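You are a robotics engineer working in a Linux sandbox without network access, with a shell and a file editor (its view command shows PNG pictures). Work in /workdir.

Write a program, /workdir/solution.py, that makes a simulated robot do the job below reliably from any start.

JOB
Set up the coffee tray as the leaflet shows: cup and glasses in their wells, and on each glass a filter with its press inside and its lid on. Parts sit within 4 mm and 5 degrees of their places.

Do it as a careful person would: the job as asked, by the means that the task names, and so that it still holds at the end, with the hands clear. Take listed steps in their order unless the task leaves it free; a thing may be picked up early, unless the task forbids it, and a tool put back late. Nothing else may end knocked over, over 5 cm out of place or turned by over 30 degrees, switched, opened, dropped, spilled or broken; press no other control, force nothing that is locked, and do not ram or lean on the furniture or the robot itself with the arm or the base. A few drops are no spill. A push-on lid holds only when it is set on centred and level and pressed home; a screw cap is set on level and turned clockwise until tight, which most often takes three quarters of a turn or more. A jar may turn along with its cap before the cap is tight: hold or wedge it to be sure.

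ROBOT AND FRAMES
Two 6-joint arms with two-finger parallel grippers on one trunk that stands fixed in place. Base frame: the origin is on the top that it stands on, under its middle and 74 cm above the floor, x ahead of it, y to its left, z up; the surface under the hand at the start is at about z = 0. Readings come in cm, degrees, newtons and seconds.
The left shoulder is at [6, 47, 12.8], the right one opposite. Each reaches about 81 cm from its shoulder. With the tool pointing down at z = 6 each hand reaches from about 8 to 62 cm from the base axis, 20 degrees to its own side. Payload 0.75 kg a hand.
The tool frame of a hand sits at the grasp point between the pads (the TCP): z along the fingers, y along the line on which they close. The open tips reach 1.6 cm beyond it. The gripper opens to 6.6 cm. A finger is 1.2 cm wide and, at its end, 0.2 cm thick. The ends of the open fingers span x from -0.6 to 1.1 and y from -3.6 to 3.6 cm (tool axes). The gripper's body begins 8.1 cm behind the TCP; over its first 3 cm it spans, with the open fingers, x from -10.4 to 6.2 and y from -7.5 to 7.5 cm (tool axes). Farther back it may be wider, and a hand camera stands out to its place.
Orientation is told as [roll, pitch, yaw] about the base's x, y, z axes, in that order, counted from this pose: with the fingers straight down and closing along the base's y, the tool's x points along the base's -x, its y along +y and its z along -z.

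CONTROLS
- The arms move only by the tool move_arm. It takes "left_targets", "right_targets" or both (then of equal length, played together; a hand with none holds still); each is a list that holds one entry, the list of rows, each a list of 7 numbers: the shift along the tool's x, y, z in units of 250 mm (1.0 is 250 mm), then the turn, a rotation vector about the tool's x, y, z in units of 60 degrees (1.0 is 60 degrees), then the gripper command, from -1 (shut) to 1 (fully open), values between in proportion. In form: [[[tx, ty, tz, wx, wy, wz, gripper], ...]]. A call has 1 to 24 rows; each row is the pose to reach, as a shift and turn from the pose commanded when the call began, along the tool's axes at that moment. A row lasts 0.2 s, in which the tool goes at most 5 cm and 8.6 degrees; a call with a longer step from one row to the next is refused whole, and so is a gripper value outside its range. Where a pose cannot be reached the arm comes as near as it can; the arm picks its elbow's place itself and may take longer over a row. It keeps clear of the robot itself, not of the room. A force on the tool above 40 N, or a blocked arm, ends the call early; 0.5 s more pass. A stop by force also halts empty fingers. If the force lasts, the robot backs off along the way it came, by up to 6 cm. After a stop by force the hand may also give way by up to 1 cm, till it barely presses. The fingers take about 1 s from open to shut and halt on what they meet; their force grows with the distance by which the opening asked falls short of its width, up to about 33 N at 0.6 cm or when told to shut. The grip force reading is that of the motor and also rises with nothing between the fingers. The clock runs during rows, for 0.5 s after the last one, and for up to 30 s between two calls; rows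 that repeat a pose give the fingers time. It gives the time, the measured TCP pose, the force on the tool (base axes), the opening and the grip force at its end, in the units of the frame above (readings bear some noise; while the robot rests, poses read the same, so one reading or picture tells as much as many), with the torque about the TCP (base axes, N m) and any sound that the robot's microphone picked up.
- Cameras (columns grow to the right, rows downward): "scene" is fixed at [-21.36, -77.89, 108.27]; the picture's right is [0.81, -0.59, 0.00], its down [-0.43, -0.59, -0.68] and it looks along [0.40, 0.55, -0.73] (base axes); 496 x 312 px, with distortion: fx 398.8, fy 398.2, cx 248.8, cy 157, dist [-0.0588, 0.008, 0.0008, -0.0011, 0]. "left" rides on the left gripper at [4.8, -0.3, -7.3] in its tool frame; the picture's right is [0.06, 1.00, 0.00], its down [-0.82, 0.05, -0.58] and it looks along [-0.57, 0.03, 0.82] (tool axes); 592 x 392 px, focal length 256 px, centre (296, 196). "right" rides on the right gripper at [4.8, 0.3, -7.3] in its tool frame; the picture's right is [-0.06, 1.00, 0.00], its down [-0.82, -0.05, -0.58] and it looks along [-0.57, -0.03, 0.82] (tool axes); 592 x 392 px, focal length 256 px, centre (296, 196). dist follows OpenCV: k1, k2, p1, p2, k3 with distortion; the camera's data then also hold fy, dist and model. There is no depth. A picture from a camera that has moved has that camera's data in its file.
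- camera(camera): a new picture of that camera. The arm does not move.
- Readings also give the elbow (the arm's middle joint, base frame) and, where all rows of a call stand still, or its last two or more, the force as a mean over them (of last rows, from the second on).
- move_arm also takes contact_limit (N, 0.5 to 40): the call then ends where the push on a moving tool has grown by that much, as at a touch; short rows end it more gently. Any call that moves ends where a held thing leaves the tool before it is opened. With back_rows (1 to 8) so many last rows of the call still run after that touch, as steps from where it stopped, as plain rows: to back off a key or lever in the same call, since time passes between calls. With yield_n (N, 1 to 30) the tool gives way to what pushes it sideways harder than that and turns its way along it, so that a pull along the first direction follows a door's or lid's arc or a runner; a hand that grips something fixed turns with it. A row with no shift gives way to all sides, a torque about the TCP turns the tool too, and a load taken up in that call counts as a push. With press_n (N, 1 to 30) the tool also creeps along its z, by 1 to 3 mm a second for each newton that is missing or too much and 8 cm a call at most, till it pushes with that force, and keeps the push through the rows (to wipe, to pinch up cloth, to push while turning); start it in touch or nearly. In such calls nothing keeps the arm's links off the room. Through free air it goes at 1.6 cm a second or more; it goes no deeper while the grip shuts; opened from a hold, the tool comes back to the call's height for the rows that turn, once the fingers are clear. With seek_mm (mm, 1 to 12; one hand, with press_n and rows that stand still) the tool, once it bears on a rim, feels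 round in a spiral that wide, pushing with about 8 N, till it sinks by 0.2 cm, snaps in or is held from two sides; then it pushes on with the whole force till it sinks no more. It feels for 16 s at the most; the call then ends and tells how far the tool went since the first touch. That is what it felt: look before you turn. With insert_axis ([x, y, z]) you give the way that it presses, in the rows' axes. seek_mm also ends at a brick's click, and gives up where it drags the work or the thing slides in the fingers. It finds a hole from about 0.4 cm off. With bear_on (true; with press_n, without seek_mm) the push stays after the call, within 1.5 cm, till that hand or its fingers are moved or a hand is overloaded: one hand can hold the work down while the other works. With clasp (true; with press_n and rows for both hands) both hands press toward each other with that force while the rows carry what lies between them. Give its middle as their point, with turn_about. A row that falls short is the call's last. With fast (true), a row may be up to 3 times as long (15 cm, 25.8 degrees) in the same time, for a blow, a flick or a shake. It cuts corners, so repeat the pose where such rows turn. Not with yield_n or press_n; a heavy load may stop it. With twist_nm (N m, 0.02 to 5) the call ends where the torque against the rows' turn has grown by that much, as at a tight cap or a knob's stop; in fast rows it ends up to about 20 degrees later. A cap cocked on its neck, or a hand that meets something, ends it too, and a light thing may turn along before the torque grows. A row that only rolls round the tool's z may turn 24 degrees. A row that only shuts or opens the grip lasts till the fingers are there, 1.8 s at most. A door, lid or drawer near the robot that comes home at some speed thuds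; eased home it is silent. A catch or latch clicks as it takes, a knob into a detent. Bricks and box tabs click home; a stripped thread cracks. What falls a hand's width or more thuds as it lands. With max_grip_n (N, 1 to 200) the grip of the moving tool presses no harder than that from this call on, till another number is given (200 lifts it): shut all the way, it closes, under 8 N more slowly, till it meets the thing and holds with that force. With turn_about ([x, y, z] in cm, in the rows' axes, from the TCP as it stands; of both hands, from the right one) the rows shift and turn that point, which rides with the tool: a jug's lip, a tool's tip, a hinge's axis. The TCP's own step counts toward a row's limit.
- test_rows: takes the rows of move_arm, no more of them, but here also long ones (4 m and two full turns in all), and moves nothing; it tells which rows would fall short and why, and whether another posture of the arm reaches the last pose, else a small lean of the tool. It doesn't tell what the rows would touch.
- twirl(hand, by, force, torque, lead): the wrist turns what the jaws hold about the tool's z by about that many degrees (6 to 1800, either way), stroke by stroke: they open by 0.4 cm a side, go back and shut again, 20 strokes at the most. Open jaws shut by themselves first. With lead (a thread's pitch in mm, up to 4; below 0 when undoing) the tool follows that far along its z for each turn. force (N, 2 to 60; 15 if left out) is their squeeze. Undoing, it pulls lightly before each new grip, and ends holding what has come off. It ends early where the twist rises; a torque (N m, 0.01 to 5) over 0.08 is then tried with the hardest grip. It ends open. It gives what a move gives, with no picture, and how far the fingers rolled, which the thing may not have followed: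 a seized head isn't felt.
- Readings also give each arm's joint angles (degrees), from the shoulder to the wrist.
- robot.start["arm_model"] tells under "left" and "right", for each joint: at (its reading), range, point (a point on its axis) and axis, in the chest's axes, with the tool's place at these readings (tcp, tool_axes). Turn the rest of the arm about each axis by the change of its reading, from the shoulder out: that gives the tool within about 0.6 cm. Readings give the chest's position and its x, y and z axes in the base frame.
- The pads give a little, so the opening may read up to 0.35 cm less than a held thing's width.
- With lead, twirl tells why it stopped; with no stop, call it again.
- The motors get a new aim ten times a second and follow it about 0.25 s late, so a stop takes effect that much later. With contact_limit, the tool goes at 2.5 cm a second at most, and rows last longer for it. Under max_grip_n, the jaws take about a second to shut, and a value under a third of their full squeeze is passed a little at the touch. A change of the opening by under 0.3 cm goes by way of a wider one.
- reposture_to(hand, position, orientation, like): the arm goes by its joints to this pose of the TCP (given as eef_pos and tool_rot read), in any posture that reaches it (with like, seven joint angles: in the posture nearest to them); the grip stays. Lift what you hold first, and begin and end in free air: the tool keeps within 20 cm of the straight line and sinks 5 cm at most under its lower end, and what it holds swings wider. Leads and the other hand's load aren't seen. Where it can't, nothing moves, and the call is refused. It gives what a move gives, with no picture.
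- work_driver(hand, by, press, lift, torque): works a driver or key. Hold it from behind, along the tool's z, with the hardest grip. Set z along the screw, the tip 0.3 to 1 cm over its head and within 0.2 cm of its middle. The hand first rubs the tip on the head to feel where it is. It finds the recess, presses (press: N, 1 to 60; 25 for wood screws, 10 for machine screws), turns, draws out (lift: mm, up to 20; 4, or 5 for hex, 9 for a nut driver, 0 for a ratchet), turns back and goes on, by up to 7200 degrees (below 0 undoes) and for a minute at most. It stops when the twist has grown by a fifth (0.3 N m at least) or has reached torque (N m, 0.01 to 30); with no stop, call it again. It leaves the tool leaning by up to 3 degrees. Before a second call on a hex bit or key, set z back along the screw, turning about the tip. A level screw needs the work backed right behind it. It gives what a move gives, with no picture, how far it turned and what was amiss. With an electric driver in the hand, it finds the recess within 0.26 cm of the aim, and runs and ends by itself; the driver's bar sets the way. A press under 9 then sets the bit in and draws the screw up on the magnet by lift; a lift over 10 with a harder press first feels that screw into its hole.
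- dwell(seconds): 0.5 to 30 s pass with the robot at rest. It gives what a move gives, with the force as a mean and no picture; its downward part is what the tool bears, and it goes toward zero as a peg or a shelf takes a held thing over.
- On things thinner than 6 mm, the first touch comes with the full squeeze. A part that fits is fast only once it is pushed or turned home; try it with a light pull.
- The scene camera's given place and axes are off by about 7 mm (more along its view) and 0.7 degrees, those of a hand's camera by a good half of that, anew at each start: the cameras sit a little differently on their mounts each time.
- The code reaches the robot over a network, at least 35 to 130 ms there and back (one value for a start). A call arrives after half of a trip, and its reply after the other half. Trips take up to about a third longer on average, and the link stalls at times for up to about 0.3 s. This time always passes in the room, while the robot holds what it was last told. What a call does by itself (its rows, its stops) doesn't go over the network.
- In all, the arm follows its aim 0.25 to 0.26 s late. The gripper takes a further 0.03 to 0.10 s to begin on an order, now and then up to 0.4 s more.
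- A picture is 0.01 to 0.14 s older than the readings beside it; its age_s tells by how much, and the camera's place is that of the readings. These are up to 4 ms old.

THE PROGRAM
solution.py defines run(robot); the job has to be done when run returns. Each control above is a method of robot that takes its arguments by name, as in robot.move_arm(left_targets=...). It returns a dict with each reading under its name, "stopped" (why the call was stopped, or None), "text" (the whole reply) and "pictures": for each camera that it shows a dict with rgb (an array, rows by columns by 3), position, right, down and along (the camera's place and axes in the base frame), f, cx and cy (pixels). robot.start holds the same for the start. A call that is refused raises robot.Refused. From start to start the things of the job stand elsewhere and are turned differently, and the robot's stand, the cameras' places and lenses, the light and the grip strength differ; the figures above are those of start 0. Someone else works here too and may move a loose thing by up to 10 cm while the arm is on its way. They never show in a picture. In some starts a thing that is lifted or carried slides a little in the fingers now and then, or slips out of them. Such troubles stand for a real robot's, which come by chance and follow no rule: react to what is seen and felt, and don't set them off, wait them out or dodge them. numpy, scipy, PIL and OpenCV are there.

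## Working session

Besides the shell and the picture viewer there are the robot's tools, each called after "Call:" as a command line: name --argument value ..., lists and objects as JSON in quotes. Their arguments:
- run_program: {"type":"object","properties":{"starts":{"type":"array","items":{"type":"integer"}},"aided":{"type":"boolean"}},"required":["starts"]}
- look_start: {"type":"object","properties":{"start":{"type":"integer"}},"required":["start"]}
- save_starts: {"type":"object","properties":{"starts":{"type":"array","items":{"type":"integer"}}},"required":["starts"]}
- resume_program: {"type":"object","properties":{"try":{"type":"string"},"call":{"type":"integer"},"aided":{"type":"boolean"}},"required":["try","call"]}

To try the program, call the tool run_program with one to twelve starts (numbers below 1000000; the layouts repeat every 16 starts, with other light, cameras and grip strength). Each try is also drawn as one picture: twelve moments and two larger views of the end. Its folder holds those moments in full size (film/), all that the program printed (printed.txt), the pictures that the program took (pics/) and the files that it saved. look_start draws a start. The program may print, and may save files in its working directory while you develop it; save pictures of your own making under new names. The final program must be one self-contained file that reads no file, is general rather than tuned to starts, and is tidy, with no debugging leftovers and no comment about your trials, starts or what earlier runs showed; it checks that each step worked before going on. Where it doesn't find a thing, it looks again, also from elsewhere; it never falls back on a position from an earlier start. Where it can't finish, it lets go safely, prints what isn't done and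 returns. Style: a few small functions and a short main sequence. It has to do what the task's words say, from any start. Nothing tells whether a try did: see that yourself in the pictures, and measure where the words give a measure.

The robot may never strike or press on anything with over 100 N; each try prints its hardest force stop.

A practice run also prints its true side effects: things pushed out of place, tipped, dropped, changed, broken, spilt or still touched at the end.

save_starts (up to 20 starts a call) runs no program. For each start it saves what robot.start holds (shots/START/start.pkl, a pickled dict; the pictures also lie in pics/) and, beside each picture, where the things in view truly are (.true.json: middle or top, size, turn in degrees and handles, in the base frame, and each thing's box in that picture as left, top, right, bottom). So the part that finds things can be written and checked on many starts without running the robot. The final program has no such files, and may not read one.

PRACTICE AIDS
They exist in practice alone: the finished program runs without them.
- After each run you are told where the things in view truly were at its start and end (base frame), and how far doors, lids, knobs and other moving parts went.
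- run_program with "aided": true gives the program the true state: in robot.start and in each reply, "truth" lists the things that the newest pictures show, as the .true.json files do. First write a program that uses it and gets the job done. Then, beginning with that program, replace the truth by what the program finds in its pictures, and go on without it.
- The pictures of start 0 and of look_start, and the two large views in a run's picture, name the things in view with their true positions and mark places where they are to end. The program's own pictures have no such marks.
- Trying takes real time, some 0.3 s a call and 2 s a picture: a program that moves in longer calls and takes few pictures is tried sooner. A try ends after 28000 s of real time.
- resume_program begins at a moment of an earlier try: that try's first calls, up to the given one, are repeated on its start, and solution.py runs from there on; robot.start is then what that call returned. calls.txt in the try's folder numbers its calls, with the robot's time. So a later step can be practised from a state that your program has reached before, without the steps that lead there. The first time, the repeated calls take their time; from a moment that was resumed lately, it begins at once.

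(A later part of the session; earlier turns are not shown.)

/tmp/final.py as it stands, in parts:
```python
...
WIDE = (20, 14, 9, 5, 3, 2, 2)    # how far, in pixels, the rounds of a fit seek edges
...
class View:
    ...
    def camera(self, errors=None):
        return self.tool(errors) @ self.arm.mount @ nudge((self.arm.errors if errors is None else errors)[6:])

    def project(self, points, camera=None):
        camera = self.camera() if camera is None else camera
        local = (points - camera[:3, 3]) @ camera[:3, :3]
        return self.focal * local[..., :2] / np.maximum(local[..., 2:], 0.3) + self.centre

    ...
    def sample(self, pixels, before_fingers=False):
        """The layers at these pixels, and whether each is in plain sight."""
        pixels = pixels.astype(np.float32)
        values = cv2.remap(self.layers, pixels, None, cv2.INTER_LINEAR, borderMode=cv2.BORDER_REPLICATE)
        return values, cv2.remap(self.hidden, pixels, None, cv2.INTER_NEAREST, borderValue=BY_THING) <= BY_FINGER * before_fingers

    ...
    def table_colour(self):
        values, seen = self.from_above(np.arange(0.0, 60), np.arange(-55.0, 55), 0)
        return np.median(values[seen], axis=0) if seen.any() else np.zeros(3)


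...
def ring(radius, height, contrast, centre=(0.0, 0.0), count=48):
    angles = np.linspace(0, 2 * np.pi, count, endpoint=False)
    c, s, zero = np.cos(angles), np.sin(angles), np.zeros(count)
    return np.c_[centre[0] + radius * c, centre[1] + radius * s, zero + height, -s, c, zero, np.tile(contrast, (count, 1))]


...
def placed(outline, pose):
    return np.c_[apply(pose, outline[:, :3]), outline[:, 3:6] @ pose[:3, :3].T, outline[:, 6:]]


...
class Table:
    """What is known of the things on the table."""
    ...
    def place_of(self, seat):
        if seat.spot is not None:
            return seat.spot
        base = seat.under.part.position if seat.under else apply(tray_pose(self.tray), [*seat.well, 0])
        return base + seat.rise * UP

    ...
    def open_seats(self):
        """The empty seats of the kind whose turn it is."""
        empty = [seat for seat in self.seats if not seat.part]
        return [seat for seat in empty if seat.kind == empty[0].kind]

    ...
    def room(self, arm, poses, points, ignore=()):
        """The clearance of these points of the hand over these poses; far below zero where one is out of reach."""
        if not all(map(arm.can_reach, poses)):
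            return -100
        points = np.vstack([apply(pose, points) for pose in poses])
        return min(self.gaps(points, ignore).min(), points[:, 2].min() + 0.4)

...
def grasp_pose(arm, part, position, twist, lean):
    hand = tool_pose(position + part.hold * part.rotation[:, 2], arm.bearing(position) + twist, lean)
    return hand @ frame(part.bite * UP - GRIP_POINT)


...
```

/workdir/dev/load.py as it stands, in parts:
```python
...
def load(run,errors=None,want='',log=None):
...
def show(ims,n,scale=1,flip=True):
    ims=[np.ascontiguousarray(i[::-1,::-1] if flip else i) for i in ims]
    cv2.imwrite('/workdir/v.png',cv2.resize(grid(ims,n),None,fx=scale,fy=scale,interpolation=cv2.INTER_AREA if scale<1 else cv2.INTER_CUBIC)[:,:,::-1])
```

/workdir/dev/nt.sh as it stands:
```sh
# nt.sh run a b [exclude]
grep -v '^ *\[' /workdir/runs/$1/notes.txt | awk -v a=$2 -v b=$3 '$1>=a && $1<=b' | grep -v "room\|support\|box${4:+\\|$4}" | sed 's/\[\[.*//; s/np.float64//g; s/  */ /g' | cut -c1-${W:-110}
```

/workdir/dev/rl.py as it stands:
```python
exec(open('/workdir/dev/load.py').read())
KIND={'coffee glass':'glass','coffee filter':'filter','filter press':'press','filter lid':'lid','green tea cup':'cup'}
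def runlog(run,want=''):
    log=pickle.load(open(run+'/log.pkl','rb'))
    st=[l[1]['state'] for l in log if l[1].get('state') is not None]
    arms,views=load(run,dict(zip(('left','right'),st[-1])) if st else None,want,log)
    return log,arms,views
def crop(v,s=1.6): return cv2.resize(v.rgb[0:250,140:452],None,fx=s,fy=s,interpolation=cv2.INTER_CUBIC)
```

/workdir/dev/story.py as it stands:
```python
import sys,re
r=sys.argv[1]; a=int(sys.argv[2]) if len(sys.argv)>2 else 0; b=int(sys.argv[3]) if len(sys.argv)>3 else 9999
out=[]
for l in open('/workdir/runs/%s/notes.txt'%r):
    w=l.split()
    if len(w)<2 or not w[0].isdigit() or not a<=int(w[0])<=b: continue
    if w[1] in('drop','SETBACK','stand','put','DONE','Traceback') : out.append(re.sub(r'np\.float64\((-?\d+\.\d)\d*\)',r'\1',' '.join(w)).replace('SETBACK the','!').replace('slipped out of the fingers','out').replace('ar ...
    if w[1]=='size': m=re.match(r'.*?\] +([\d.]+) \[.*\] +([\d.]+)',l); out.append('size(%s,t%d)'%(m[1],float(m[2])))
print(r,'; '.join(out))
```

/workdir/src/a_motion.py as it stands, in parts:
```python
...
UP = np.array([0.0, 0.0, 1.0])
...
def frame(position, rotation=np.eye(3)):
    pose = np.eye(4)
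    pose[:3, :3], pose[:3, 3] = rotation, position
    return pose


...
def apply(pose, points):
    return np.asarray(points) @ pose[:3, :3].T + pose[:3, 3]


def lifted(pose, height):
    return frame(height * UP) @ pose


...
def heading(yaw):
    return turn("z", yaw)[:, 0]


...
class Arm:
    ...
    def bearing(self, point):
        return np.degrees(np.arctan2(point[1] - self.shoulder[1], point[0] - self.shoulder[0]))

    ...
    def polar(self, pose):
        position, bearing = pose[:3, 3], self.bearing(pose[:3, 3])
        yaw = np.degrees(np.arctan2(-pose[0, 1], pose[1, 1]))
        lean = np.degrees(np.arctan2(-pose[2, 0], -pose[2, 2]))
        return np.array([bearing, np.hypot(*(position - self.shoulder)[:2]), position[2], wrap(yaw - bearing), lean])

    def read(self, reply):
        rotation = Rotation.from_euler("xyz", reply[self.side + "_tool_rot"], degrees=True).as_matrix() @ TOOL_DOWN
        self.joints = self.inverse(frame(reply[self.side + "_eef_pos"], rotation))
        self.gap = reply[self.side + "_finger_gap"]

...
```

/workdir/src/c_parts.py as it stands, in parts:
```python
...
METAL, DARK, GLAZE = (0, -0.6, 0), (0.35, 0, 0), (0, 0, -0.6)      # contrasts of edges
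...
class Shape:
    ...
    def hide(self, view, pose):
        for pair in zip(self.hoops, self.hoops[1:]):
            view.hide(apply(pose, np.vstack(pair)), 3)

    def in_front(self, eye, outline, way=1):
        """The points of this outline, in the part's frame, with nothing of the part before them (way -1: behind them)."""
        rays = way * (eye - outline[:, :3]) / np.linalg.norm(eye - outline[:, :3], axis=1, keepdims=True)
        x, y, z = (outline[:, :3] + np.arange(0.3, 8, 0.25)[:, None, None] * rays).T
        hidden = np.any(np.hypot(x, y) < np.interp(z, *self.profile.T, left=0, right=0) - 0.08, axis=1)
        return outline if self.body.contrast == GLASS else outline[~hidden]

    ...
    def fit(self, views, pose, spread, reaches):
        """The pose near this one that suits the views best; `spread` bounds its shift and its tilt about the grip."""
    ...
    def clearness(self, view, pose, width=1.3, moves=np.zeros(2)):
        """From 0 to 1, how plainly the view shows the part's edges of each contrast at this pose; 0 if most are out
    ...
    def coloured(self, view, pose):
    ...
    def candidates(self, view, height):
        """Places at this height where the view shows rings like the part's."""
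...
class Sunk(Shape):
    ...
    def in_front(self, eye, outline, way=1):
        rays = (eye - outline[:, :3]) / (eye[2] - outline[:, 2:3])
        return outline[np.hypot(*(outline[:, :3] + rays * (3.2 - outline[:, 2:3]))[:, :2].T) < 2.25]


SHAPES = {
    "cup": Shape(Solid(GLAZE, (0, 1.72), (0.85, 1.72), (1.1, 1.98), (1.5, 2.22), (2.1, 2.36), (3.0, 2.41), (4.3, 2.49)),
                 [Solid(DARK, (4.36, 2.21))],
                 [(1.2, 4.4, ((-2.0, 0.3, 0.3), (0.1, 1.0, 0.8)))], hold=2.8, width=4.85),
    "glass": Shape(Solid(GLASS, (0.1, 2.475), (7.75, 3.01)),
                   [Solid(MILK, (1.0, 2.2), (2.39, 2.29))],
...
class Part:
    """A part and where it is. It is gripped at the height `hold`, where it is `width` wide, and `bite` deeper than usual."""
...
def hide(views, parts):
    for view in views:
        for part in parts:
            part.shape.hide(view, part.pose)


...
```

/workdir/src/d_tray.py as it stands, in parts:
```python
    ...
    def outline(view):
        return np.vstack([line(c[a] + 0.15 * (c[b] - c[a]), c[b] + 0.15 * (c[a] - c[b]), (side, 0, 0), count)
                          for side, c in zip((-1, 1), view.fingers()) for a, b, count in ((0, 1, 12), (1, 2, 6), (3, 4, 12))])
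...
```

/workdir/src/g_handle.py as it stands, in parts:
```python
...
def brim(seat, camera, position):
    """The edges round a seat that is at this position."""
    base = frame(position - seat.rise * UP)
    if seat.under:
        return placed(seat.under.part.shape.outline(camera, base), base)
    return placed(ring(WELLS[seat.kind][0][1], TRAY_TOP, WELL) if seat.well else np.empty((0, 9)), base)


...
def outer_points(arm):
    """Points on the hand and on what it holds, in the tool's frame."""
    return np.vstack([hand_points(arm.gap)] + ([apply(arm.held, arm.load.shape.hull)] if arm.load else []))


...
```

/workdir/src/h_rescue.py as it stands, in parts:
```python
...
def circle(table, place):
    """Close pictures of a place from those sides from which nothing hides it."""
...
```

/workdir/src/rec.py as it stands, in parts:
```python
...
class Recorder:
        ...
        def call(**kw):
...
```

```bash
cd /workdir; cat > dev/pv.py <<'E'
# pv.py run call[,call..] kind [half]: close-ups of the camera calls just before these note numbers, aimed at the nearest true part, with believed outline
exec(open('/workdir/dev/rl.py').read())
note=lambda *a:None
run='/workdir/runs/'+sys.argv[1]; log=pickle.load(open(run+'/log.pkl','rb')); st=[l[1]['state'] for l in log if l[1].get('state') is not None][-1]
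calls=[int(c)-1 for c in sys.argv[2].split(',')]; kind=sys.argv[3]; ims=[]
for c in calls:
    assert log[c][0]=='camera',c
    m=max(i for i in range(c) if log[i][0]=='move_arm')
    arms,(v,)=load(None,dict(zip(('left','right'),st)),'',[log[0],log[m],log[c]])
    tool=v.tool()[:3,3]; T=sorted([t for t in v.truth if KIND.get(t['name'])==kind],key=lambda t:np.linalg.norm(t['centre']-tool))
    P=sorted([p for k,p,s in log[c][1]['known'][2] if k==kind],key=lambda p:np.linalg.norm(p-tool)); im=v.rgb.copy()
    print(c+1,v.tag,'tool',tool,v.arm.polar(v.tool())[3:],'believed',P[:1],'true',[(t['centre'],t['tilt']) for t in T[:1]])
    if P:
        for x,y in v.project(placed(SHAPES[kind].outline(v.camera(),frame(P[0])),frame(P[0]))[:,:3]): cv2.circle(im,(int(x*8),int(y*8)),6,(255,0,255),-1,cv2.LINE_AA,3)
    h=int(sys.argv[4]) if len(sys.argv)>4 else 0
    if h and P:
        x,y=v.project(P[0]+UP*SHAPES[kind].height/2); im=cv2.resize(cv2.getRectSubPix(im,(2*h,2*h),(float(x),float(y))),(330,330),interpolation=cv2.INTER_CUBIC)
    ims.append(im)
show(ims,4 if len(sys.argv)>4 else 2)
E
python3 dev/pv.py 019_start22 224,226,285,287,289,291,293,272 press 80
```

```text
224 hover press tool [ 11.17  21.95   9.01] [  0.43  24.14] believed [array([11.27, 21.75, -0.  ])] true [([11.5, 22.2, 1.9], 0)]
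226 ready press tool [ 11.52  22.26   5.88] [-0.18 23.86] believed [array([11.48, 22.02, -0.18])] true [([10.6, 27.5, 1.9], 0)]
285 hover press tool [ 46.78   2.98  10.62] [-50.57  23.92] believed [array([ 46.53,   2.89,   1.31])] true [([47.2, 1.9, 1.9], 0)]
287 ready press tool [ 47.31   3.27   7.43] [-50.24  24.35] believed [array([ 47.18,   3.14,   1.28])] true [([47.2, 1.9, 1.9], 0)]
289 ready press tool [ 47.25   3.77   7.19] [-50.02  23.78] believed [array([ 47.27,   3.45,   1.21])] true [([47.2, 1.9, 1.9], 0)]
291 around press tool [ 47.23   3.73   5.41] [-50.19  23.84] believed [array([ 47.26,   3.51,   1.19])] true [([47.2, 1.9, 1.9], 0)]
293 around press tool [ 47.29   3.67   5.23] [-50.09  23.92] believed [array([ 47.29,   3.77,   1.14])] true [([47.2, 1.9, 1.9], 0)]Traceback (most recent call last):
  File "/workdir/dev/pv.py", line 7, in <module>
    assert log[c][0]=='camera',c
           ^^^^^^^^^^^^^^^^^^^
AssertionError: 271
```

View /workdir/v.png

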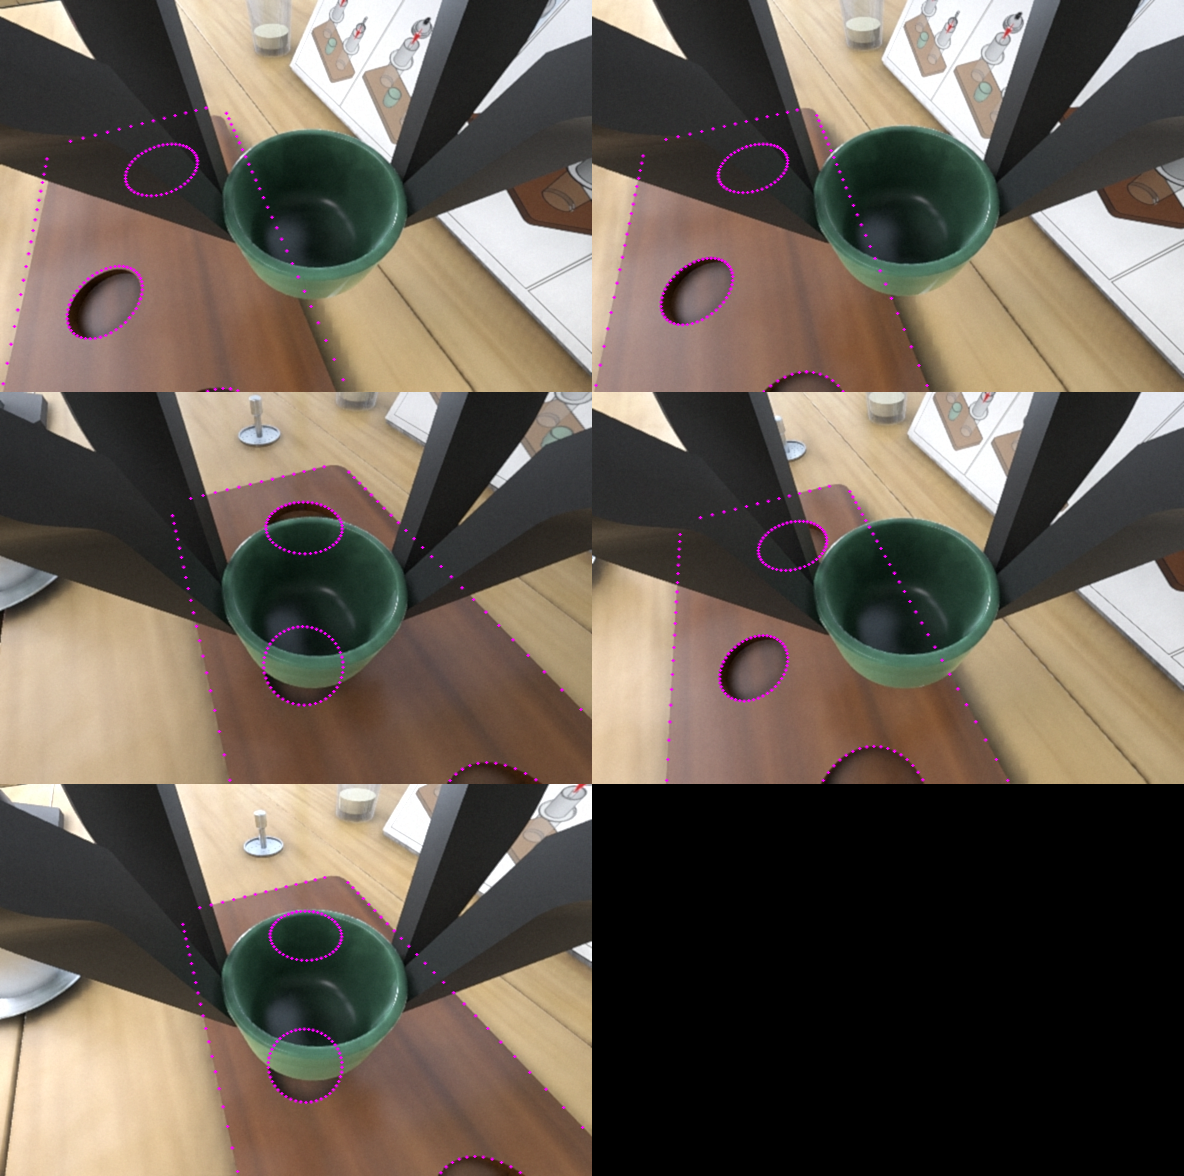

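```bash
cd /workdir; sed -n '268,274p' runs/019_start22/calls.txt | cut -c1-60;  python3 dev/pv.py 019_start22 269,271,285,287 press 60 2>&1 | tail -5 || true
```

```text
268 378.3 s move_arm
269 378.4 s camera
270 382.4 s move_arm
271 383.4 s move_arm
272 387.9 s move_arm
273 389.9 s move_arm
274 390.0 s camera
Traceback (most recent call last):
  File "/workdir/dev/pv.py", line 7, in <module>
    assert log[c][0]=='camera',c
           ^^^^^^^^^^^^^^^^^^^
AssertionError: 268
```

```bash
cd /workdir; sh dev/nt.sh 019_start35 165 172 'held\|refine';  sh dev/nt.sh 019_start35 280 400 'held\|refine\|over' | head -30; echo; sh dev/nt.sh 019_start37 140 460 'held\|refine' | grep -B5 -A0 'SETBACK'; sh dev/nt.sh 019_start37 140 460 | grep 'size'
```

```text
166 sits glass [-0.04 0.01 -0.06] 0.38 0.98
166 filter left 0 0 0 1.66 None
170 SETBACK the filter is not where it was
280 down [-0.02 0.12 0.21] 0.43
284 sits filter [ 0. -0.08 0.22] 0.54 0.96
284 press left 16 0 0 2.91 None
288 SETBACK the press is not where it was
329 again [27.65 7.26 9.22] [('lid', [12.0, 27.5]), ('lid', [35.4, -32.8]), ('press', [52.9, 32.5]), ('press',
339 size [52.85 32.46 -0. ] 0.88 [52.7 32.37 0.09] 1.7 
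349 size [ 25.08 -32.46 -0. ] 0.88 [ 25.02 -32.53 0.03] 0.14 
349 press left 16 0 0 3.1 None
351 SETBACK the press is not where it was
392 again [27.68 7.22 9.2 ] [('lid', [12.0, 27.5]), ('press', [52.9, 32.4]), ('press', [25.1, -32.5]), ('lid',

140 over 0 [ 0.04 0. -0.13]
142 over 1 [-0.04 0. 0.02]
144 down [-0. -0.09 0. ] 1.22
148 sits cup [-0.13 0.05 0.13] 0.32 0.75
148 glass right 0 0 0 2.19 None
152 SETBACK the glass is not where it was
193 again [ 41.08 1.81 268.58] [('filter', [16.4, -15.0]), ('lid', [44.5, -24.9]), ('filter', [22.0, 21.4]), (
203 size [ 17.28 -30.05 0. ] 0.84 [ 17.22 -30.02 0.05] 0.1 
212 size [45.14 23.8 0. ] 0.87 [45.14 23.81 0.12] 0.46 
212 glass right 0 0 0 2.4 None
214 SETBACK the glass is not where it was
255 again [ 41.07 1.78 268.72] [('lid', [44.5, -24.9]), ('filter', [16.5, -15.0]), ('lid', [18.4, 34.3]), ('gl
265 size [ 17.27 -30.02 0. ] 0.84 [ 17.21 -30.04 0.07] 0.18 
274 size [45.16 23.8 0. ] 0.87 [45.13 23.81 0.1 ] 0.57 
274 glass right 8 0 0 2.45 None
276 SETBACK the glass is not where it was
317 again [ 41.09 1.78 268.66] [('lid', [44.5, -24.9]), ('filter', [22.0, 21.3]), ('glass', [45.2, 23.8]), ('l
326 size [45.16 23.8 0. ] 0.86 [45.14 23.81 0.1 ] 0.45 
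336 size [ 17.24 -30.02 0. ] 0.89 [ 17.23 -30.01 0.05] 0.3 
336 glass right 8 0 0 2.65 None
338 SETBACK the glass is not where it was
203 size [ 17.28 -30.05 0. ] 0.84 [ 17.22 -30.02 0.05] 0.1 
212 size [45.14 23.8 0. ] 0.87 [45.14 23.81 0.12] 0.46 
265 size [ 17.27 -30.02 0. ] 0.84 [ 17.21 -30.04 0.07] 0.18 
274 size [45.16 23.8 0. ] 0.87 [45.13 23.81 0.1 ] 0.57 
326 size [45.16 23.8 0. ] 0.86 [45.14 23.81 0.1 ] 0.45 
336 size [ 17.24 -30.02 0. ] 0.89 [ 17.23 -30.01 0.05] 0.3 
389 size [ 17.27 -30.05 0. ] 0.83 [ 17.23 -30.02 0.05] 0.24 
398 size [45.16 23.81 0. ] 0.86 [45.13 23.82 0.11] 0.35 
```

```bash
cd /workdir; cat > /tmp/v.py <<'E'
exec(open('/workdir/dev/rl.py').read())
note=lambda *a:None; ims=[]
for run,calls,kind in (('019_start37',(150,212+2,276),'glass'),('019_start35',(168,286,351),'x'),('019_start22',(270,),'press')):
  log=pickle.load(open('runs/'+run+'/log.pkl','rb')); st=[l[1]['state'] for l in log if l[1].get('state') is not None][-1]
  for c in calls:
    while log[c-1][0]!='camera': c+=1
    c-=1; m=max(i for i in range(c) if log[i][0]=='move_arm')
    arms,(v,)=load(None,dict(zip(('left','right'),st)),'',[log[0],log[m],log[c]]); k=v.tag.split()[-1]; k=k if k in SHAPES else kind; sh=SHAPES[k]; tool=v.tool()[:3,3]
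    p=sorted([p for kk,p,s in log[c][1]['known'][2] if kk==k],key=lambda p:np.linalg.norm(p-tool))[0]
    t=sorted([t['centre'] for t in v.truth if KIND.get(t['name'])==k],key=lambda t:np.linalg.norm(t-tool))[:1]
    print(run,c+1,v.tag,p,t,'table',v.table_colour(),'cands',len(sh.candidates(v,0)),[np.round(np.linalg.norm(q-p),1) for q in sh.candidates(v,0)])
    pose=sh.fit([v],frame(p),[1,1,.25],WIDE); print('   fit',pose[:3,3]-p,'clear %.2f'%sh.clearness(v,pose),sh.coloured(v,pose))
    eye = apply(np.linalg.inv(pose), v.camera()[:3, 3])
    for radius,height,rg in sh.colours:
        pts=sh.in_front(eye, ring(radius, height, METAL, count=24))[:, :3]; val,seen=v.sample(v.project(apply(pose,pts))[None]); print('   colour',np.median(val[seen],axis=0)-v.table_colour(),rg)
    ims.append(v.rgb)
  del log
show(ims,3,.75)
E
python3 /tmp/v.py
```

```text
019_start37 152 hover glass [ 17.26 -30.03   0.  ] [[17.3, -30.0, 3.9]] table [ 5.15 -0.31 -0.14] cands 4 [np.float64(0.1), np.float64(19.0), np.float64(26.1), np.float64(21.9)]
   fit [-0.05  0.01  0.05] clear 0.90 False
   colour [ 0.15  0.11  0.08] ((-0.1, 0.12, 0.06), (0.7, 0.48, 0.2))
019_start37 214 hover glass [ 17.22 -30.02   0.05] [[17.3, -30.0, 3.9]] table [ 5.18 -0.32 -0.14] cands 4 [np.float64(0.1), np.float64(19.1), np.float64(26.1), np.float64(21.9)]
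   fit [-0.04 -0.01 -0.  ] clear 0.92 False
   colour [ 0.16  0.12  0.08] ((-0.1, 0.12, 0.06), (0.7, 0.48, 0.2))
019_start37 276 hover glass [ 17.21 -30.04   0.07] [[17.3, -30.0, 3.9]] table [ 5.22 -0.26 -0.12] cands 4 [np.float64(0.1), np.float64(18.2), np.float64(25.9), np.float64(26.3)]
   fit [ 0.02  0.   -0.05] clear 0.91 False
   colour [ 0.07  0.06  0.05] ((-0.1, 0.12, 0.06), (0.7, 0.48, 0.2))
019_start35 170 hover filter [ 25.13  24.79   0.  ] [[27.4, 29.7, 2.9]] table [ 4.87 -0.47 -0.18] cands 3 [np.float64(5.6), np.float64(28.3), np.float64(32.0)]
   fit [ 0.   -0.78  0.01] clear 0.03 False
   colour [ 0.16 -0.06 -0.01] ((-3.0, -0.2, -0.2), (-0.6, 0.8, 0.3))
   colour [ 0.1  -0.09 -0.01] ((-0.45, 0.2, 0.06), (1.0, 0.8, 0.3))
019_start35 288 hover press [52.79 32.4  -0.  ] [[52.5, 32.6, 1.9]] table [ 5.5  -0.22 -0.01] cands 3 [np.float64(0.2), np.float64(15.7), np.float64(12.0)]
   fit [ 0.06 -0.09 -0.09] clear 0.90 False
   colour [-0.12  0.25  0.03] ((-0.45, 0.2, 0.06), (1.0, 0.8, 0.3))
019_start35 351 hover press [ 52.7   32.37   0.09] [[52.5, 32.6, 1.9]] table [ 5.46 -0.24 -0.04] cands 4 [np.float64(0.2), np.float64(15.7), np.float64(12.0), np.float64(13.9)]
   fit [ 0.12 -0.03 -0.15] clear 0.90 False
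   colour [-0.08  0.27  0.05] ((-0.45, 0.2, 0.06), (1.0, 0.8, 0.3))
019_start22 270 circle [ 47.12   2.31   0.  ] [[47.2, 1.9, 1.9]] table [ 4.75 -0.38 -0.17] cands 4 [np.float64(0.2), np.float64(14.0), np.float64(29.1), np.float64(30.9)]
   fit [ 0.01 -0.07  0.06] clear 0.87 True
   colour [ 0.44  0.41  0.18] ((-0.45, 0.2, 0.06), (1.0, 0.8, 0.3))
```

View /workdir/v.png

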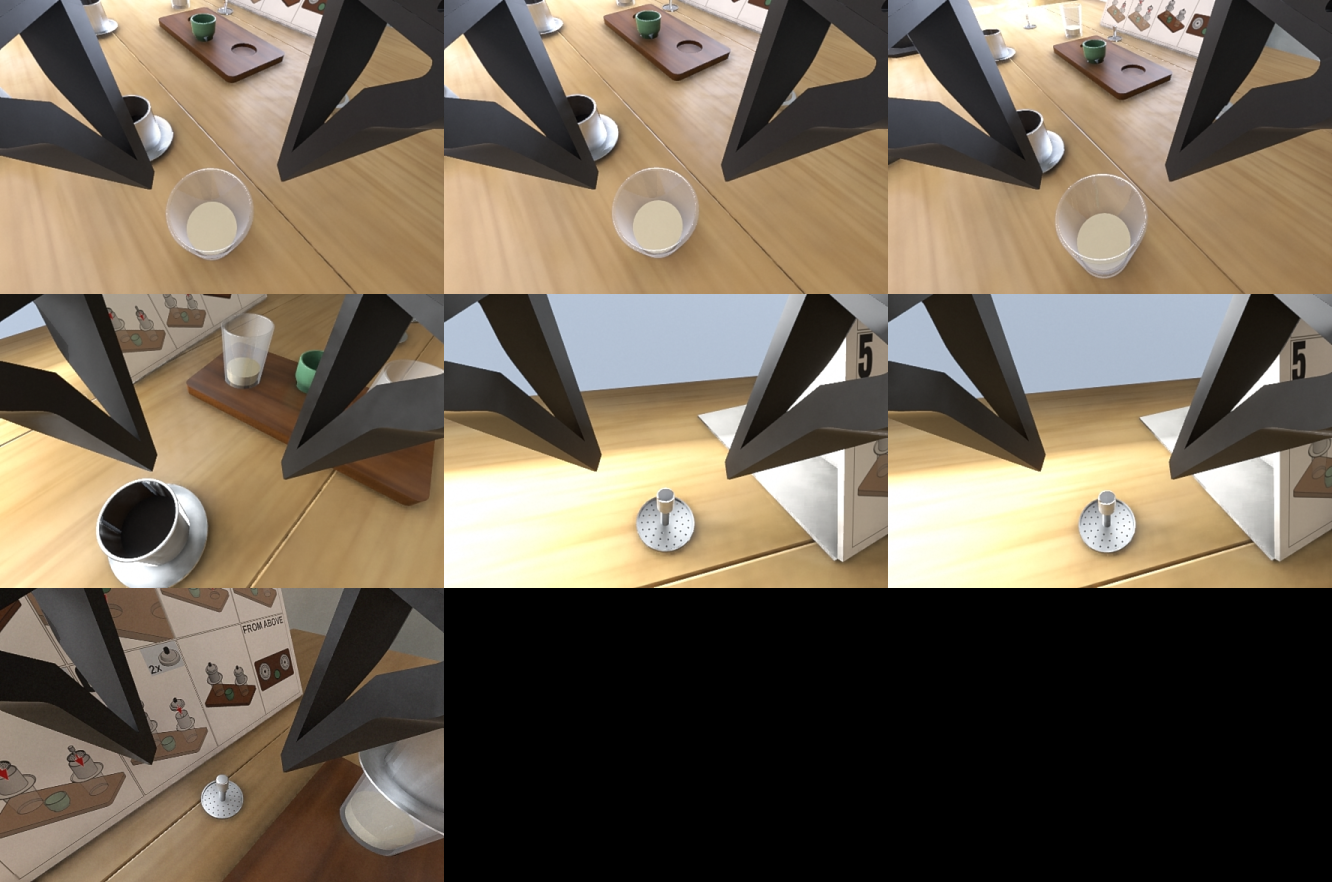

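```bash
cd /workdir; sh dev/nt.sh 019_start30 118 183 'refine' | head -70; python3 dev/story.py 019_start30 180; sh dev/nt.sh 019_start32 135 137
```

```text
119 size [ 22.58 -21.39 -0. ] 0.84 [ 22.71 -21.56 -0.01] 0.98 
119 cup right 24 0 0 6.25 None
123 pin cup [-0.02 0.02 0.02] 0.71
123 over 0 [ 0.04 0.08 -0.12]
125 pin cup [ 0.04 0.02 -0.02] 0.63
125 miss [0.09 0.07 0.06]
128 held [ 0.05 0.02 0.04 0.17 -0.5 -0. ] 0.61 4.62
130 held [-0.01 0. -0.01 0.07 0.07 -0. ] 0.63 4.62
130 tray [ 0.03 -0.14 -0.41 0.05] 56 63
133 held [-0.08 0.02 0.03 0.23 0.39 0. ] 0.65 4.62
135 held [-0.02 0.01 0.01 0.12 0.08 -0. ] 0.62 4.62
135 over 0 [0.17 0.23 0.06]
137 held [-0.05 -0.02 0.03 -0.13 0.21 0. ] 0.58 4.62
137 over 1 [-0. -0.19 -0.08]
139 held [ 0.02 0. -0.01 -0.01 -0.07 -0. ] 0.61 4.62
139 over 2 [-0.03 0.05 0.05]
141 held [-0.01 0. 0.01 0.04 0.02 -0. ] 0.61 4.62
141 over 3 [-0.07 -0.06 -0. ]
143 held [ 0.02 0. -0.01 0. -0.06 -0. ] 0.61 4.62
143 over 4 [0.05 0.03 0.1 ]
145 held [ 0.35 0.02 -0.09 0.03 -2.08 0. ] 0.59 4.62
145 down [ 0.27 0.39 -0.06] 2.61
147 held [-0.32 -0.01 0.1 -0.01 2.01 -0. ] 0.62 4.62
149 held [ 0.09 -0.02 -0.03 -0.16 -0.47 -0. ] 0.63 4.62
149 tray [-0.06 -0.11 -0.02 0.04] 49 61
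152 held [-0.04 0.02 0.01 0.08 0.17 0. ] 0.67 4.62
154 held [-0.07 0. 0.03 0.04 0.38 -0. ] 0.61 4.62
154 over 0 [ 0.01 -0.01 0.1 ]
156 held [ 0.38 0.02 -0.08 0.09 -2.43 0. ] 0.54 4.62
156 down [ 0.22 0.38 -0.07] 2.29
158 held [-0.37 -0.01 0.09 0.01 2.38 0. ] 0.62 4.62
160 held [ 0.1 -0.03 -0.04 -0.2 -0.49 -0. ] 0.63 4.62
160 tray [-0.06 -0.1 -0.08 0.03] 51 61
163 held [-0.08 0.01 0.03 -0. 0.45 -0. ] 0.66 4.62
165 held [-0.03 0.01 0.02 0.1 0.12 0. ] 0.61 4.62
165 over 0 [-0.13 0.15 0.12]
167 held [ 0. 0. 0. 0.04 -0.01 0. ] 0.6 4.62
167 over 1 [ 0.03 -0.11 0.01]
169 held [-0. 0.01 0. 0.06 -0.03 -0. ] 0.6 4.62
169 over 2 [0.08 0.01 0.06]
171 held [-0.02 -0. 0.01 -0.03 0.17 -0. ] 0.59 4.62
171 over 3 [-0.01 -0.1 -0.03]
173 held [ 0.01 -0. -0.01 -0.01 -0.05 0. ] 0.61 4.62
173 over 4 [-0.02 0.1 0.02]
175 held [-0.02 -0.01 0. -0.1 0.21 0. ] 0.61 4.62
175 over 5 [-0.03 0.1 -0.17]
177 held [ 0.02 0.01 -0. 0.1 -0.08 -0. ] 0.61 4.62
177 over 6 [-0.01 -0.11 0.17]
179 held [-0.02 -0. 0.01 -0.02 0.06 -0. ] 0.6 4.62
179 over 7 [-0.05 -0.06 0.07]
181 held [ 0.44 0.01 -0.12 0.01 -2.39 0. ] 0.58 4.62
181 down [ 0.25 0.45 -0.1 ] 2.59
182 SETBACK the cup did not go into its place
183 held [-0.41 0.01 0.12 0.05 2.45 -0. ] 0.62 4.62
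183 put down cup 24.53 24.53 ((1.2674847033659944), array([ 48., -32., 0.]), -45)
019_start30 182 ! cup did not go into its place; 183 put down cup 24.53 24.53 (1.2, ([ 48., -32., 0.]), -45); size(0.82,t0); 419 ! filter out; size(0.97,t0); 480 ! filter out; size(0.97,t0); 706 DONE
135 held [ 0.32 -0.03 0.02 -0.24 -3.18 0. ] 0.8 5.6
137 held [-0.03 0. 0. 0. 0.29 0. ] 0.54 5.6
137 tray [-0.01 -0. 0.13 0.01] 8 8
137 SETBACK the tray is not where it was
```

```bash
cd /workdir; cat dev/tr.py; python3 dev/tr.py 019_start30 140 183 cup | cut -c1-100 | awk 'NR%1==0' | grep -i 'down\|144\|146' ; python3 - <<'E'
import pickle
log=pickle.load(open('/workdir/runs/019_start30/log.pkl','rb')); last=None
for i,l in enumerate(log):
    for t in (l[2].get('truth') or []) if l[0]=='camera' else []:
        if t['name']=='coffee tray' and (t['centre'],t['yaw'])!=last: last=(t['centre'],t['yaw']); print(i+1,l[1]['tag'],last)
E
python3 dev/pv.py 019_start30 143,145,147,156 cup 110 >/dev/null; cp v.png /tmp/1.png;  python3 dev/pv.py 019_start32 135,137 glass > /dev/null; python3 -c "
import cv2,numpy as np
a=cv2.imread('/tmp/1.png'); b=cv2.imread('v.png'); b=cv2.resize(b,(a.shape[1],int(b.shape[0]*a.shape[1]/b.shape[1]))); cv2.imwrite('v.png',np.vstack([a,b]))"
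```

```text
exec(open('/workdir/dev/rl.py').read())
def trace_run(run,a,b,name):
    log=pickle.load(open(run+'/log.pkl','rb'))
    for i,(n,kw,o) in list(enumerate(log))[a:b]:
        if n=='move_arm':
            s='left' if 'left_targets' in kw else 'right'; r=np.array(kw[s+'_targets'][0])
            print(i,'%.1f'%o['time'],s[0],len(r),'cmd',r[-1,:3]*25,'tcp',np.array(o[s+'_eef_pos']),'gap',o[s+'_finger_gap'],'grip',o[s+'_grasp_force'],'F',o[s+'_force'],o['stopped'] or '',[(k,v) for k,v in o.items() if 'sound' in k or 'out of' in k] or '')
        else: print(i,kw['tag'],[(t['centre'],t['tilt'],t['foot_top_z'][0]) for t in o['truth'] if name in t['name']])
if __name__=='__main__': trace_run('runs/'+sys.argv[1],int(sys.argv[2]),int(sys.argv[3]),sys.argv[4])
144 down cup [([41.3, 7.8, 3.0], 1, 0.8)]
146 lifted cup [([41.1, 7.6, 5.0], 1, 2.8)]
155 down cup [([41.3, 7.8, 3.0], 0, 0.8)]
180 down cup [([41.2, 7.7, 3.0], 0, 0.8)]
5 survey ([44.0, 8.0, 0.8], -87.0)
147 lifted cup ([44.0, 7.9, 0.8], -87.0)
158 lifted cup ([43.9, 7.9, 0.8], -86.0)
183 putting cup ([43.9, 7.8, 0.8], -86.0)
```

View /workdir/v.png

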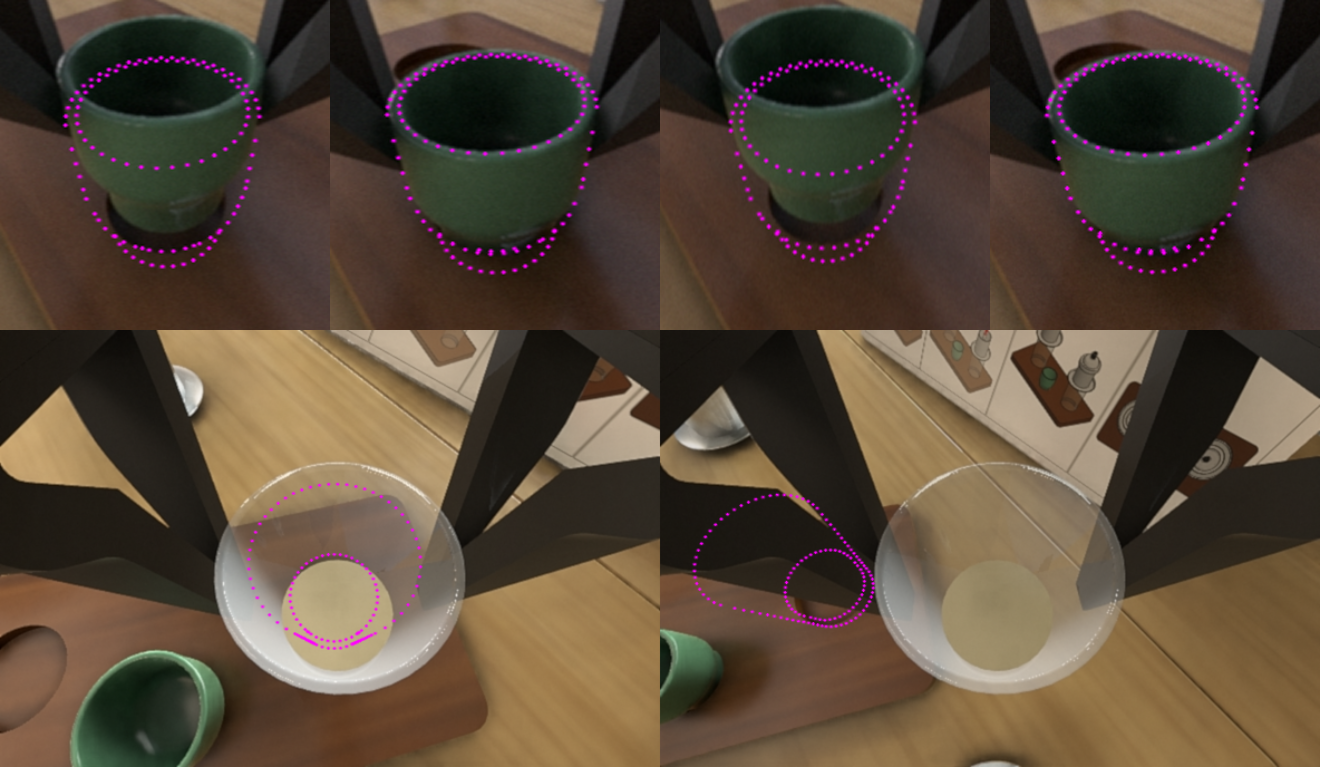

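```bash
cd /workdir; cat > /tmp/v.py <<'E'
exec(open('/workdir/dev/rl.py').read())
note=lambda *a:None
log=pickle.load(open('runs/019_start32/log.pkl','rb')); st=[l[1]['state'] for l in log if l[1].get('state') is not None][-1]
print([l for l in open('runs/019_start32/notes.txt') if ' glass right' in l or ' glass left' in l])
for c in (134,136):
    m=max(i for i in range(c) if log[i][0]=='move_arm')
    arms,(v,)=load(None,dict(zip(('left','right'),st)),'',[log[0],log[m],log[c]]); print(v.tag,v.arm.side,v.arm.polar(v.tool()),v.tool()[:3,3],log[c][1]['known'][0],log[c][1]['known'][1])
    if c==134: v0=v; A=arms; kn=log[c][1]['known']
t=Table(list(A.values())); t.tray,t.leaflet,P=kn
for k,p,s in P:
    part=Part(k,p); t.parts.append(part)
    if s is not None: part.seat=t.seats[s]; t.seats[s].part=part
arm=v0.arm; seat=t.open_seats()[0]; pos=t.place_of(seat); print(pos)
part=[p for p in t.parts if p.kind=='glass' and np.hypot(*(p.position-pos)[:2])<1][0]; arm.load=part; arm.joints=v0.joints
lean=arm.polar(v0.tool())[4]; arm.held=np.linalg.inv(grasp_pose(arm,part,pos,0,lean))@frame(pos); part.shape.hide(v0,v0.tool()@arm.held)
goal=grasp_pose(arm,part,pos,0,lean)
for height in (3,6,9,12):
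  s=''
  for back in (.8,4,8):
    for side in (8,-8,11,-11):
        pose=frame(side * goal[:3, 1] - back * heading(arm.bearing(pos))) @ lifted(goal, seat.depth + height)
        camera = pose @ np.linalg.inv(v0.tool()) @ v0.camera(); points = np.vstack([pos, brim(seat, camera, pos)[:, :3]])
        s+='%5.1f/%.1f'%(max(-9,t.room(arm, [pose], outer_points(arm), [arm.load])),v0.sample(v0.project(points, camera)[None])[1].mean())
    s+=' |'
  print(s)
E
python3 /tmp/v.py; for k in cup glass filter press lid; do echo $k; cat runs/01[589]_*/notes.txt | grep "sits $k" | sed 's/.*\[//;s/\]//' | python3 -c "
import sys,numpy as np
a=np.array([l.split() for l in sys.stdin],float); a=a[a[:,4]>.2]; np.set_printoptions(precision=2,suppress=True)
print(len(a),'xy',np.sort(np.hypot(a[:,0],a[:,1]))[-5:],'z',np.sort(abs(a[:,2]))[-3:],'tilt',np.sort(a[:,3])[-4:],'plain',np.sort(a[:,4])[:4])"; done
```

```text
['99 glass right 0 0 0 1.87 None\n', '205 glass right 0 0 0 1.94 None\n', '231 glass left 0 0 0 1.97 None\n']
lifted glass right [ 54.4   54.35   9.86   0.38 -10.67] [37.63 -2.81  9.86] [  30.06    0.69  334.92] [ 57.5   5.    6. ]
peek glass right [ 42.39  53.    13.05  12.1  -10.  ] [ 45.13 -11.27  13.05] [  30.06    0.69  334.92] [ 57.5   5.    6. ]
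[38.18 -2.    0.8 ]
 -9.0/0.4 -9.0/0.4 -9.0/0.6 -9.0/0.6 | -0.5/0.0  3.1/0.0 -0.5/0.0  3.1/0.0 | -0.5/0.2  2.2/0.1 -0.5/0.0  1.9/0.0 |
 -9.0/0.3 -9.0/0.4 -9.0/0.5 -9.0/0.6 |  2.5/0.0  6.1/0.1 -9.0/0.1 -9.0/0.2 |  2.5/0.0  2.2/0.0  2.5/0.0  1.9/0.0 |
 -9.0/0.2 -9.0/0.4 -9.0/0.5 -9.0/0.7 | -9.0/0.0 -9.0/0.1 -9.0/0.1 -9.0/0.2 |  5.5/0.0  4.9/0.0  5.5/0.0  4.9/0.0 |
 -9.0/0.0 -9.0/0.4 -9.0/0.5 -9.0/0.6 | -9.0/0.0 -9.0/0.1 -9.0/0.1 -9.0/0.3 |  8.5/0.0  7.9/0.0  8.5/0.0  7.9/0.0 |
cup
44 xy [0.14 0.15 0.18 0.2  0.35] z [0.19 0.2  0.21] tilt [0.89 0.92 1.13 1.14] plain [0.75 0.8  0.81 0.82]
glass
44 xy [0.1  0.11 0.12 0.13 0.18] z [0.14 0.15 0.19] tilt [0.46 0.49 0.64 0.73] plain [0.77 0.77 0.82 0.86]
filter
44 xy [0.1  0.11 0.13 0.16 0.2 ] z [0.18 0.18 0.22] tilt [1.22 1.22 1.38 1.42] plain [0.75 0.82 0.83 0.85]
press
42 xy [0.17 0.17 0.19 0.21 0.23] z [0.06 0.06 0.08] tilt [0.25 0.27 0.29 0.29] plain [0.48 0.58 0.61 0.66]
lid
86 xy [0.42 0.49 0.6  0.71 0.72] z [0.21 0.22 0.27] tilt [1.51 1.76 1.94 2.02] plain [0.47 0.51 0.54 0.54]
```

```bash
cd /workdir; sh dev/nt.sh 019_start32 99 137 'refine'; python3 dev/tr.py 019_start32 104 137 glass | grep -v ' r [0-9]' | cut -c1-90 | sed 's/(\[31.1[^)]*)//'
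```

```text
99 sits cup [0.04 0.01 0.16] 0.51 0.91
99 glass right 0 0 0 1.87 None
103 pin glass [ 0.04 0.02 -0.05] 0.88
103 over 0 [0.41 0.5 2.04]
105 pin glass [ 0. 0. -0.01] 0.9
105 over 1 [ 0.03 -0.03 0.03]
107 pin glass [-0.01 -0.02 -0.01] 0.83
107 miss [ 0.03 0.02 -0.03]
110 held [ 0.08 0.04 0.09 0.35 -0.58 -0. ] 0.76 5.63
112 held [-0.01 0.02 0.01 0.13 0.07 0. ] 0.57 5.63
112 tray [ 0.05 0.07 -0.12 0.01] 46 50
115 held [-0.02 -0.02 0.06 -0.18 0.1 -0. ] 0.82 5.63
117 held [-0.01 -0. 0. -0.01 0.05 0. ] 0.82 5.63
117 over 0 [ 0. -0.15 -0.19]
119 held [ 0. 0. -0. 0. 0. 0.] 0.83 5.63
119 over 1 [-0.03 -0.19 -0.64]
121 held [ 0.55 -0.04 0.01 -0.43 -5.34 -0. ] 0.74 5.63
121 over 2 [0.41 0.61 0.36]
123 held [ 0.01 -0.01 -0.01 -0.08 -0.08 -0. ] 0.79 5.63
123 over 3 [-0.01 -0.04 -0.59]
125 held [ 0.54 -0.05 0.03 -0.46 -5.41 0. ] 0.69 5.63
125 over 4 [ 0.34 0.34 -0.13]
127 held [ 0.01 -0.01 -0. -0.04 -0.07 0. ] 0.74 5.63
127 over 5 [-0.79 -0.98 -1.44]
129 held [-0. -0. 0. -0.01 0.08 -0. ] 0.72 5.63
129 over 6 [-0.42 -0.77 0.49]
131 held [ 0.01 -0. -0. 0. -0.07 0. ] 0.75 5.63
131 over 7 [-0.33 -0.62 0.13]
133 held [-0.53 -0.01 0.08 -0.12 5.48 -0. ] 0.82 5.63
133 down [-0.42 -0.65 0.86] 3.52
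135 held [ 0.32 -0.03 0.02 -0.24 -3.18 0. ] 0.8 5.6
137 held [-0.03 0. 0. 0. 0.29 0. ] 0.54 5.6
137 tray [-0.01 -0. 0.13 0.01] 8 8
137 SETBACK the tray is not where it was
104 ready glass [, ([48.7, -17.8, 3.9], 0, 0.0)]
106 around glass [, ([48.7, -17.8, 3.9], 0, 0.0)]
109 lifted glass [, ([48.3, -18.1, 6.2], 2, 2.2)]
111 peek glass [, ([44.3, -6.2, 13.1], 1, 9.1)]
114 peek glass [, ([38.5, -1.1, 8.3], 1, 4.3)]
116 over glass [, ([38.2, -1.3, 5.8], 1, 1.8)]
118 over glass [, ([38.2, -1.3, 5.3], 1, 1.4)]
120 over glass [, ([38.3, -0.9, 6.4], 5, 2.1)]
122 over glass [, ([38.1, -1.2, 5.4], 1, 1.4)]
124 over glass [, ([38.2, -1.1, 5.9], 5, 1.7)]
126 over glass [, ([37.6, -1.8, 5.9], 2, 1.9)]
128 over glass [, ([37.6, -2.1, 7.3], 3, 3.3)]
130 over glass [, ([37.5, -2.2, 6.0], 1, 2.1)]
132 down glass [, ([37.7, -1.9, 5.5], 4, 1.3)]
134 lifted glass [, ([37.1, -2.6, 7.4], 2, 3.3)]
136 peek glass [, ([44.9, -10.7, 10.7], 2, 6.7)]
```

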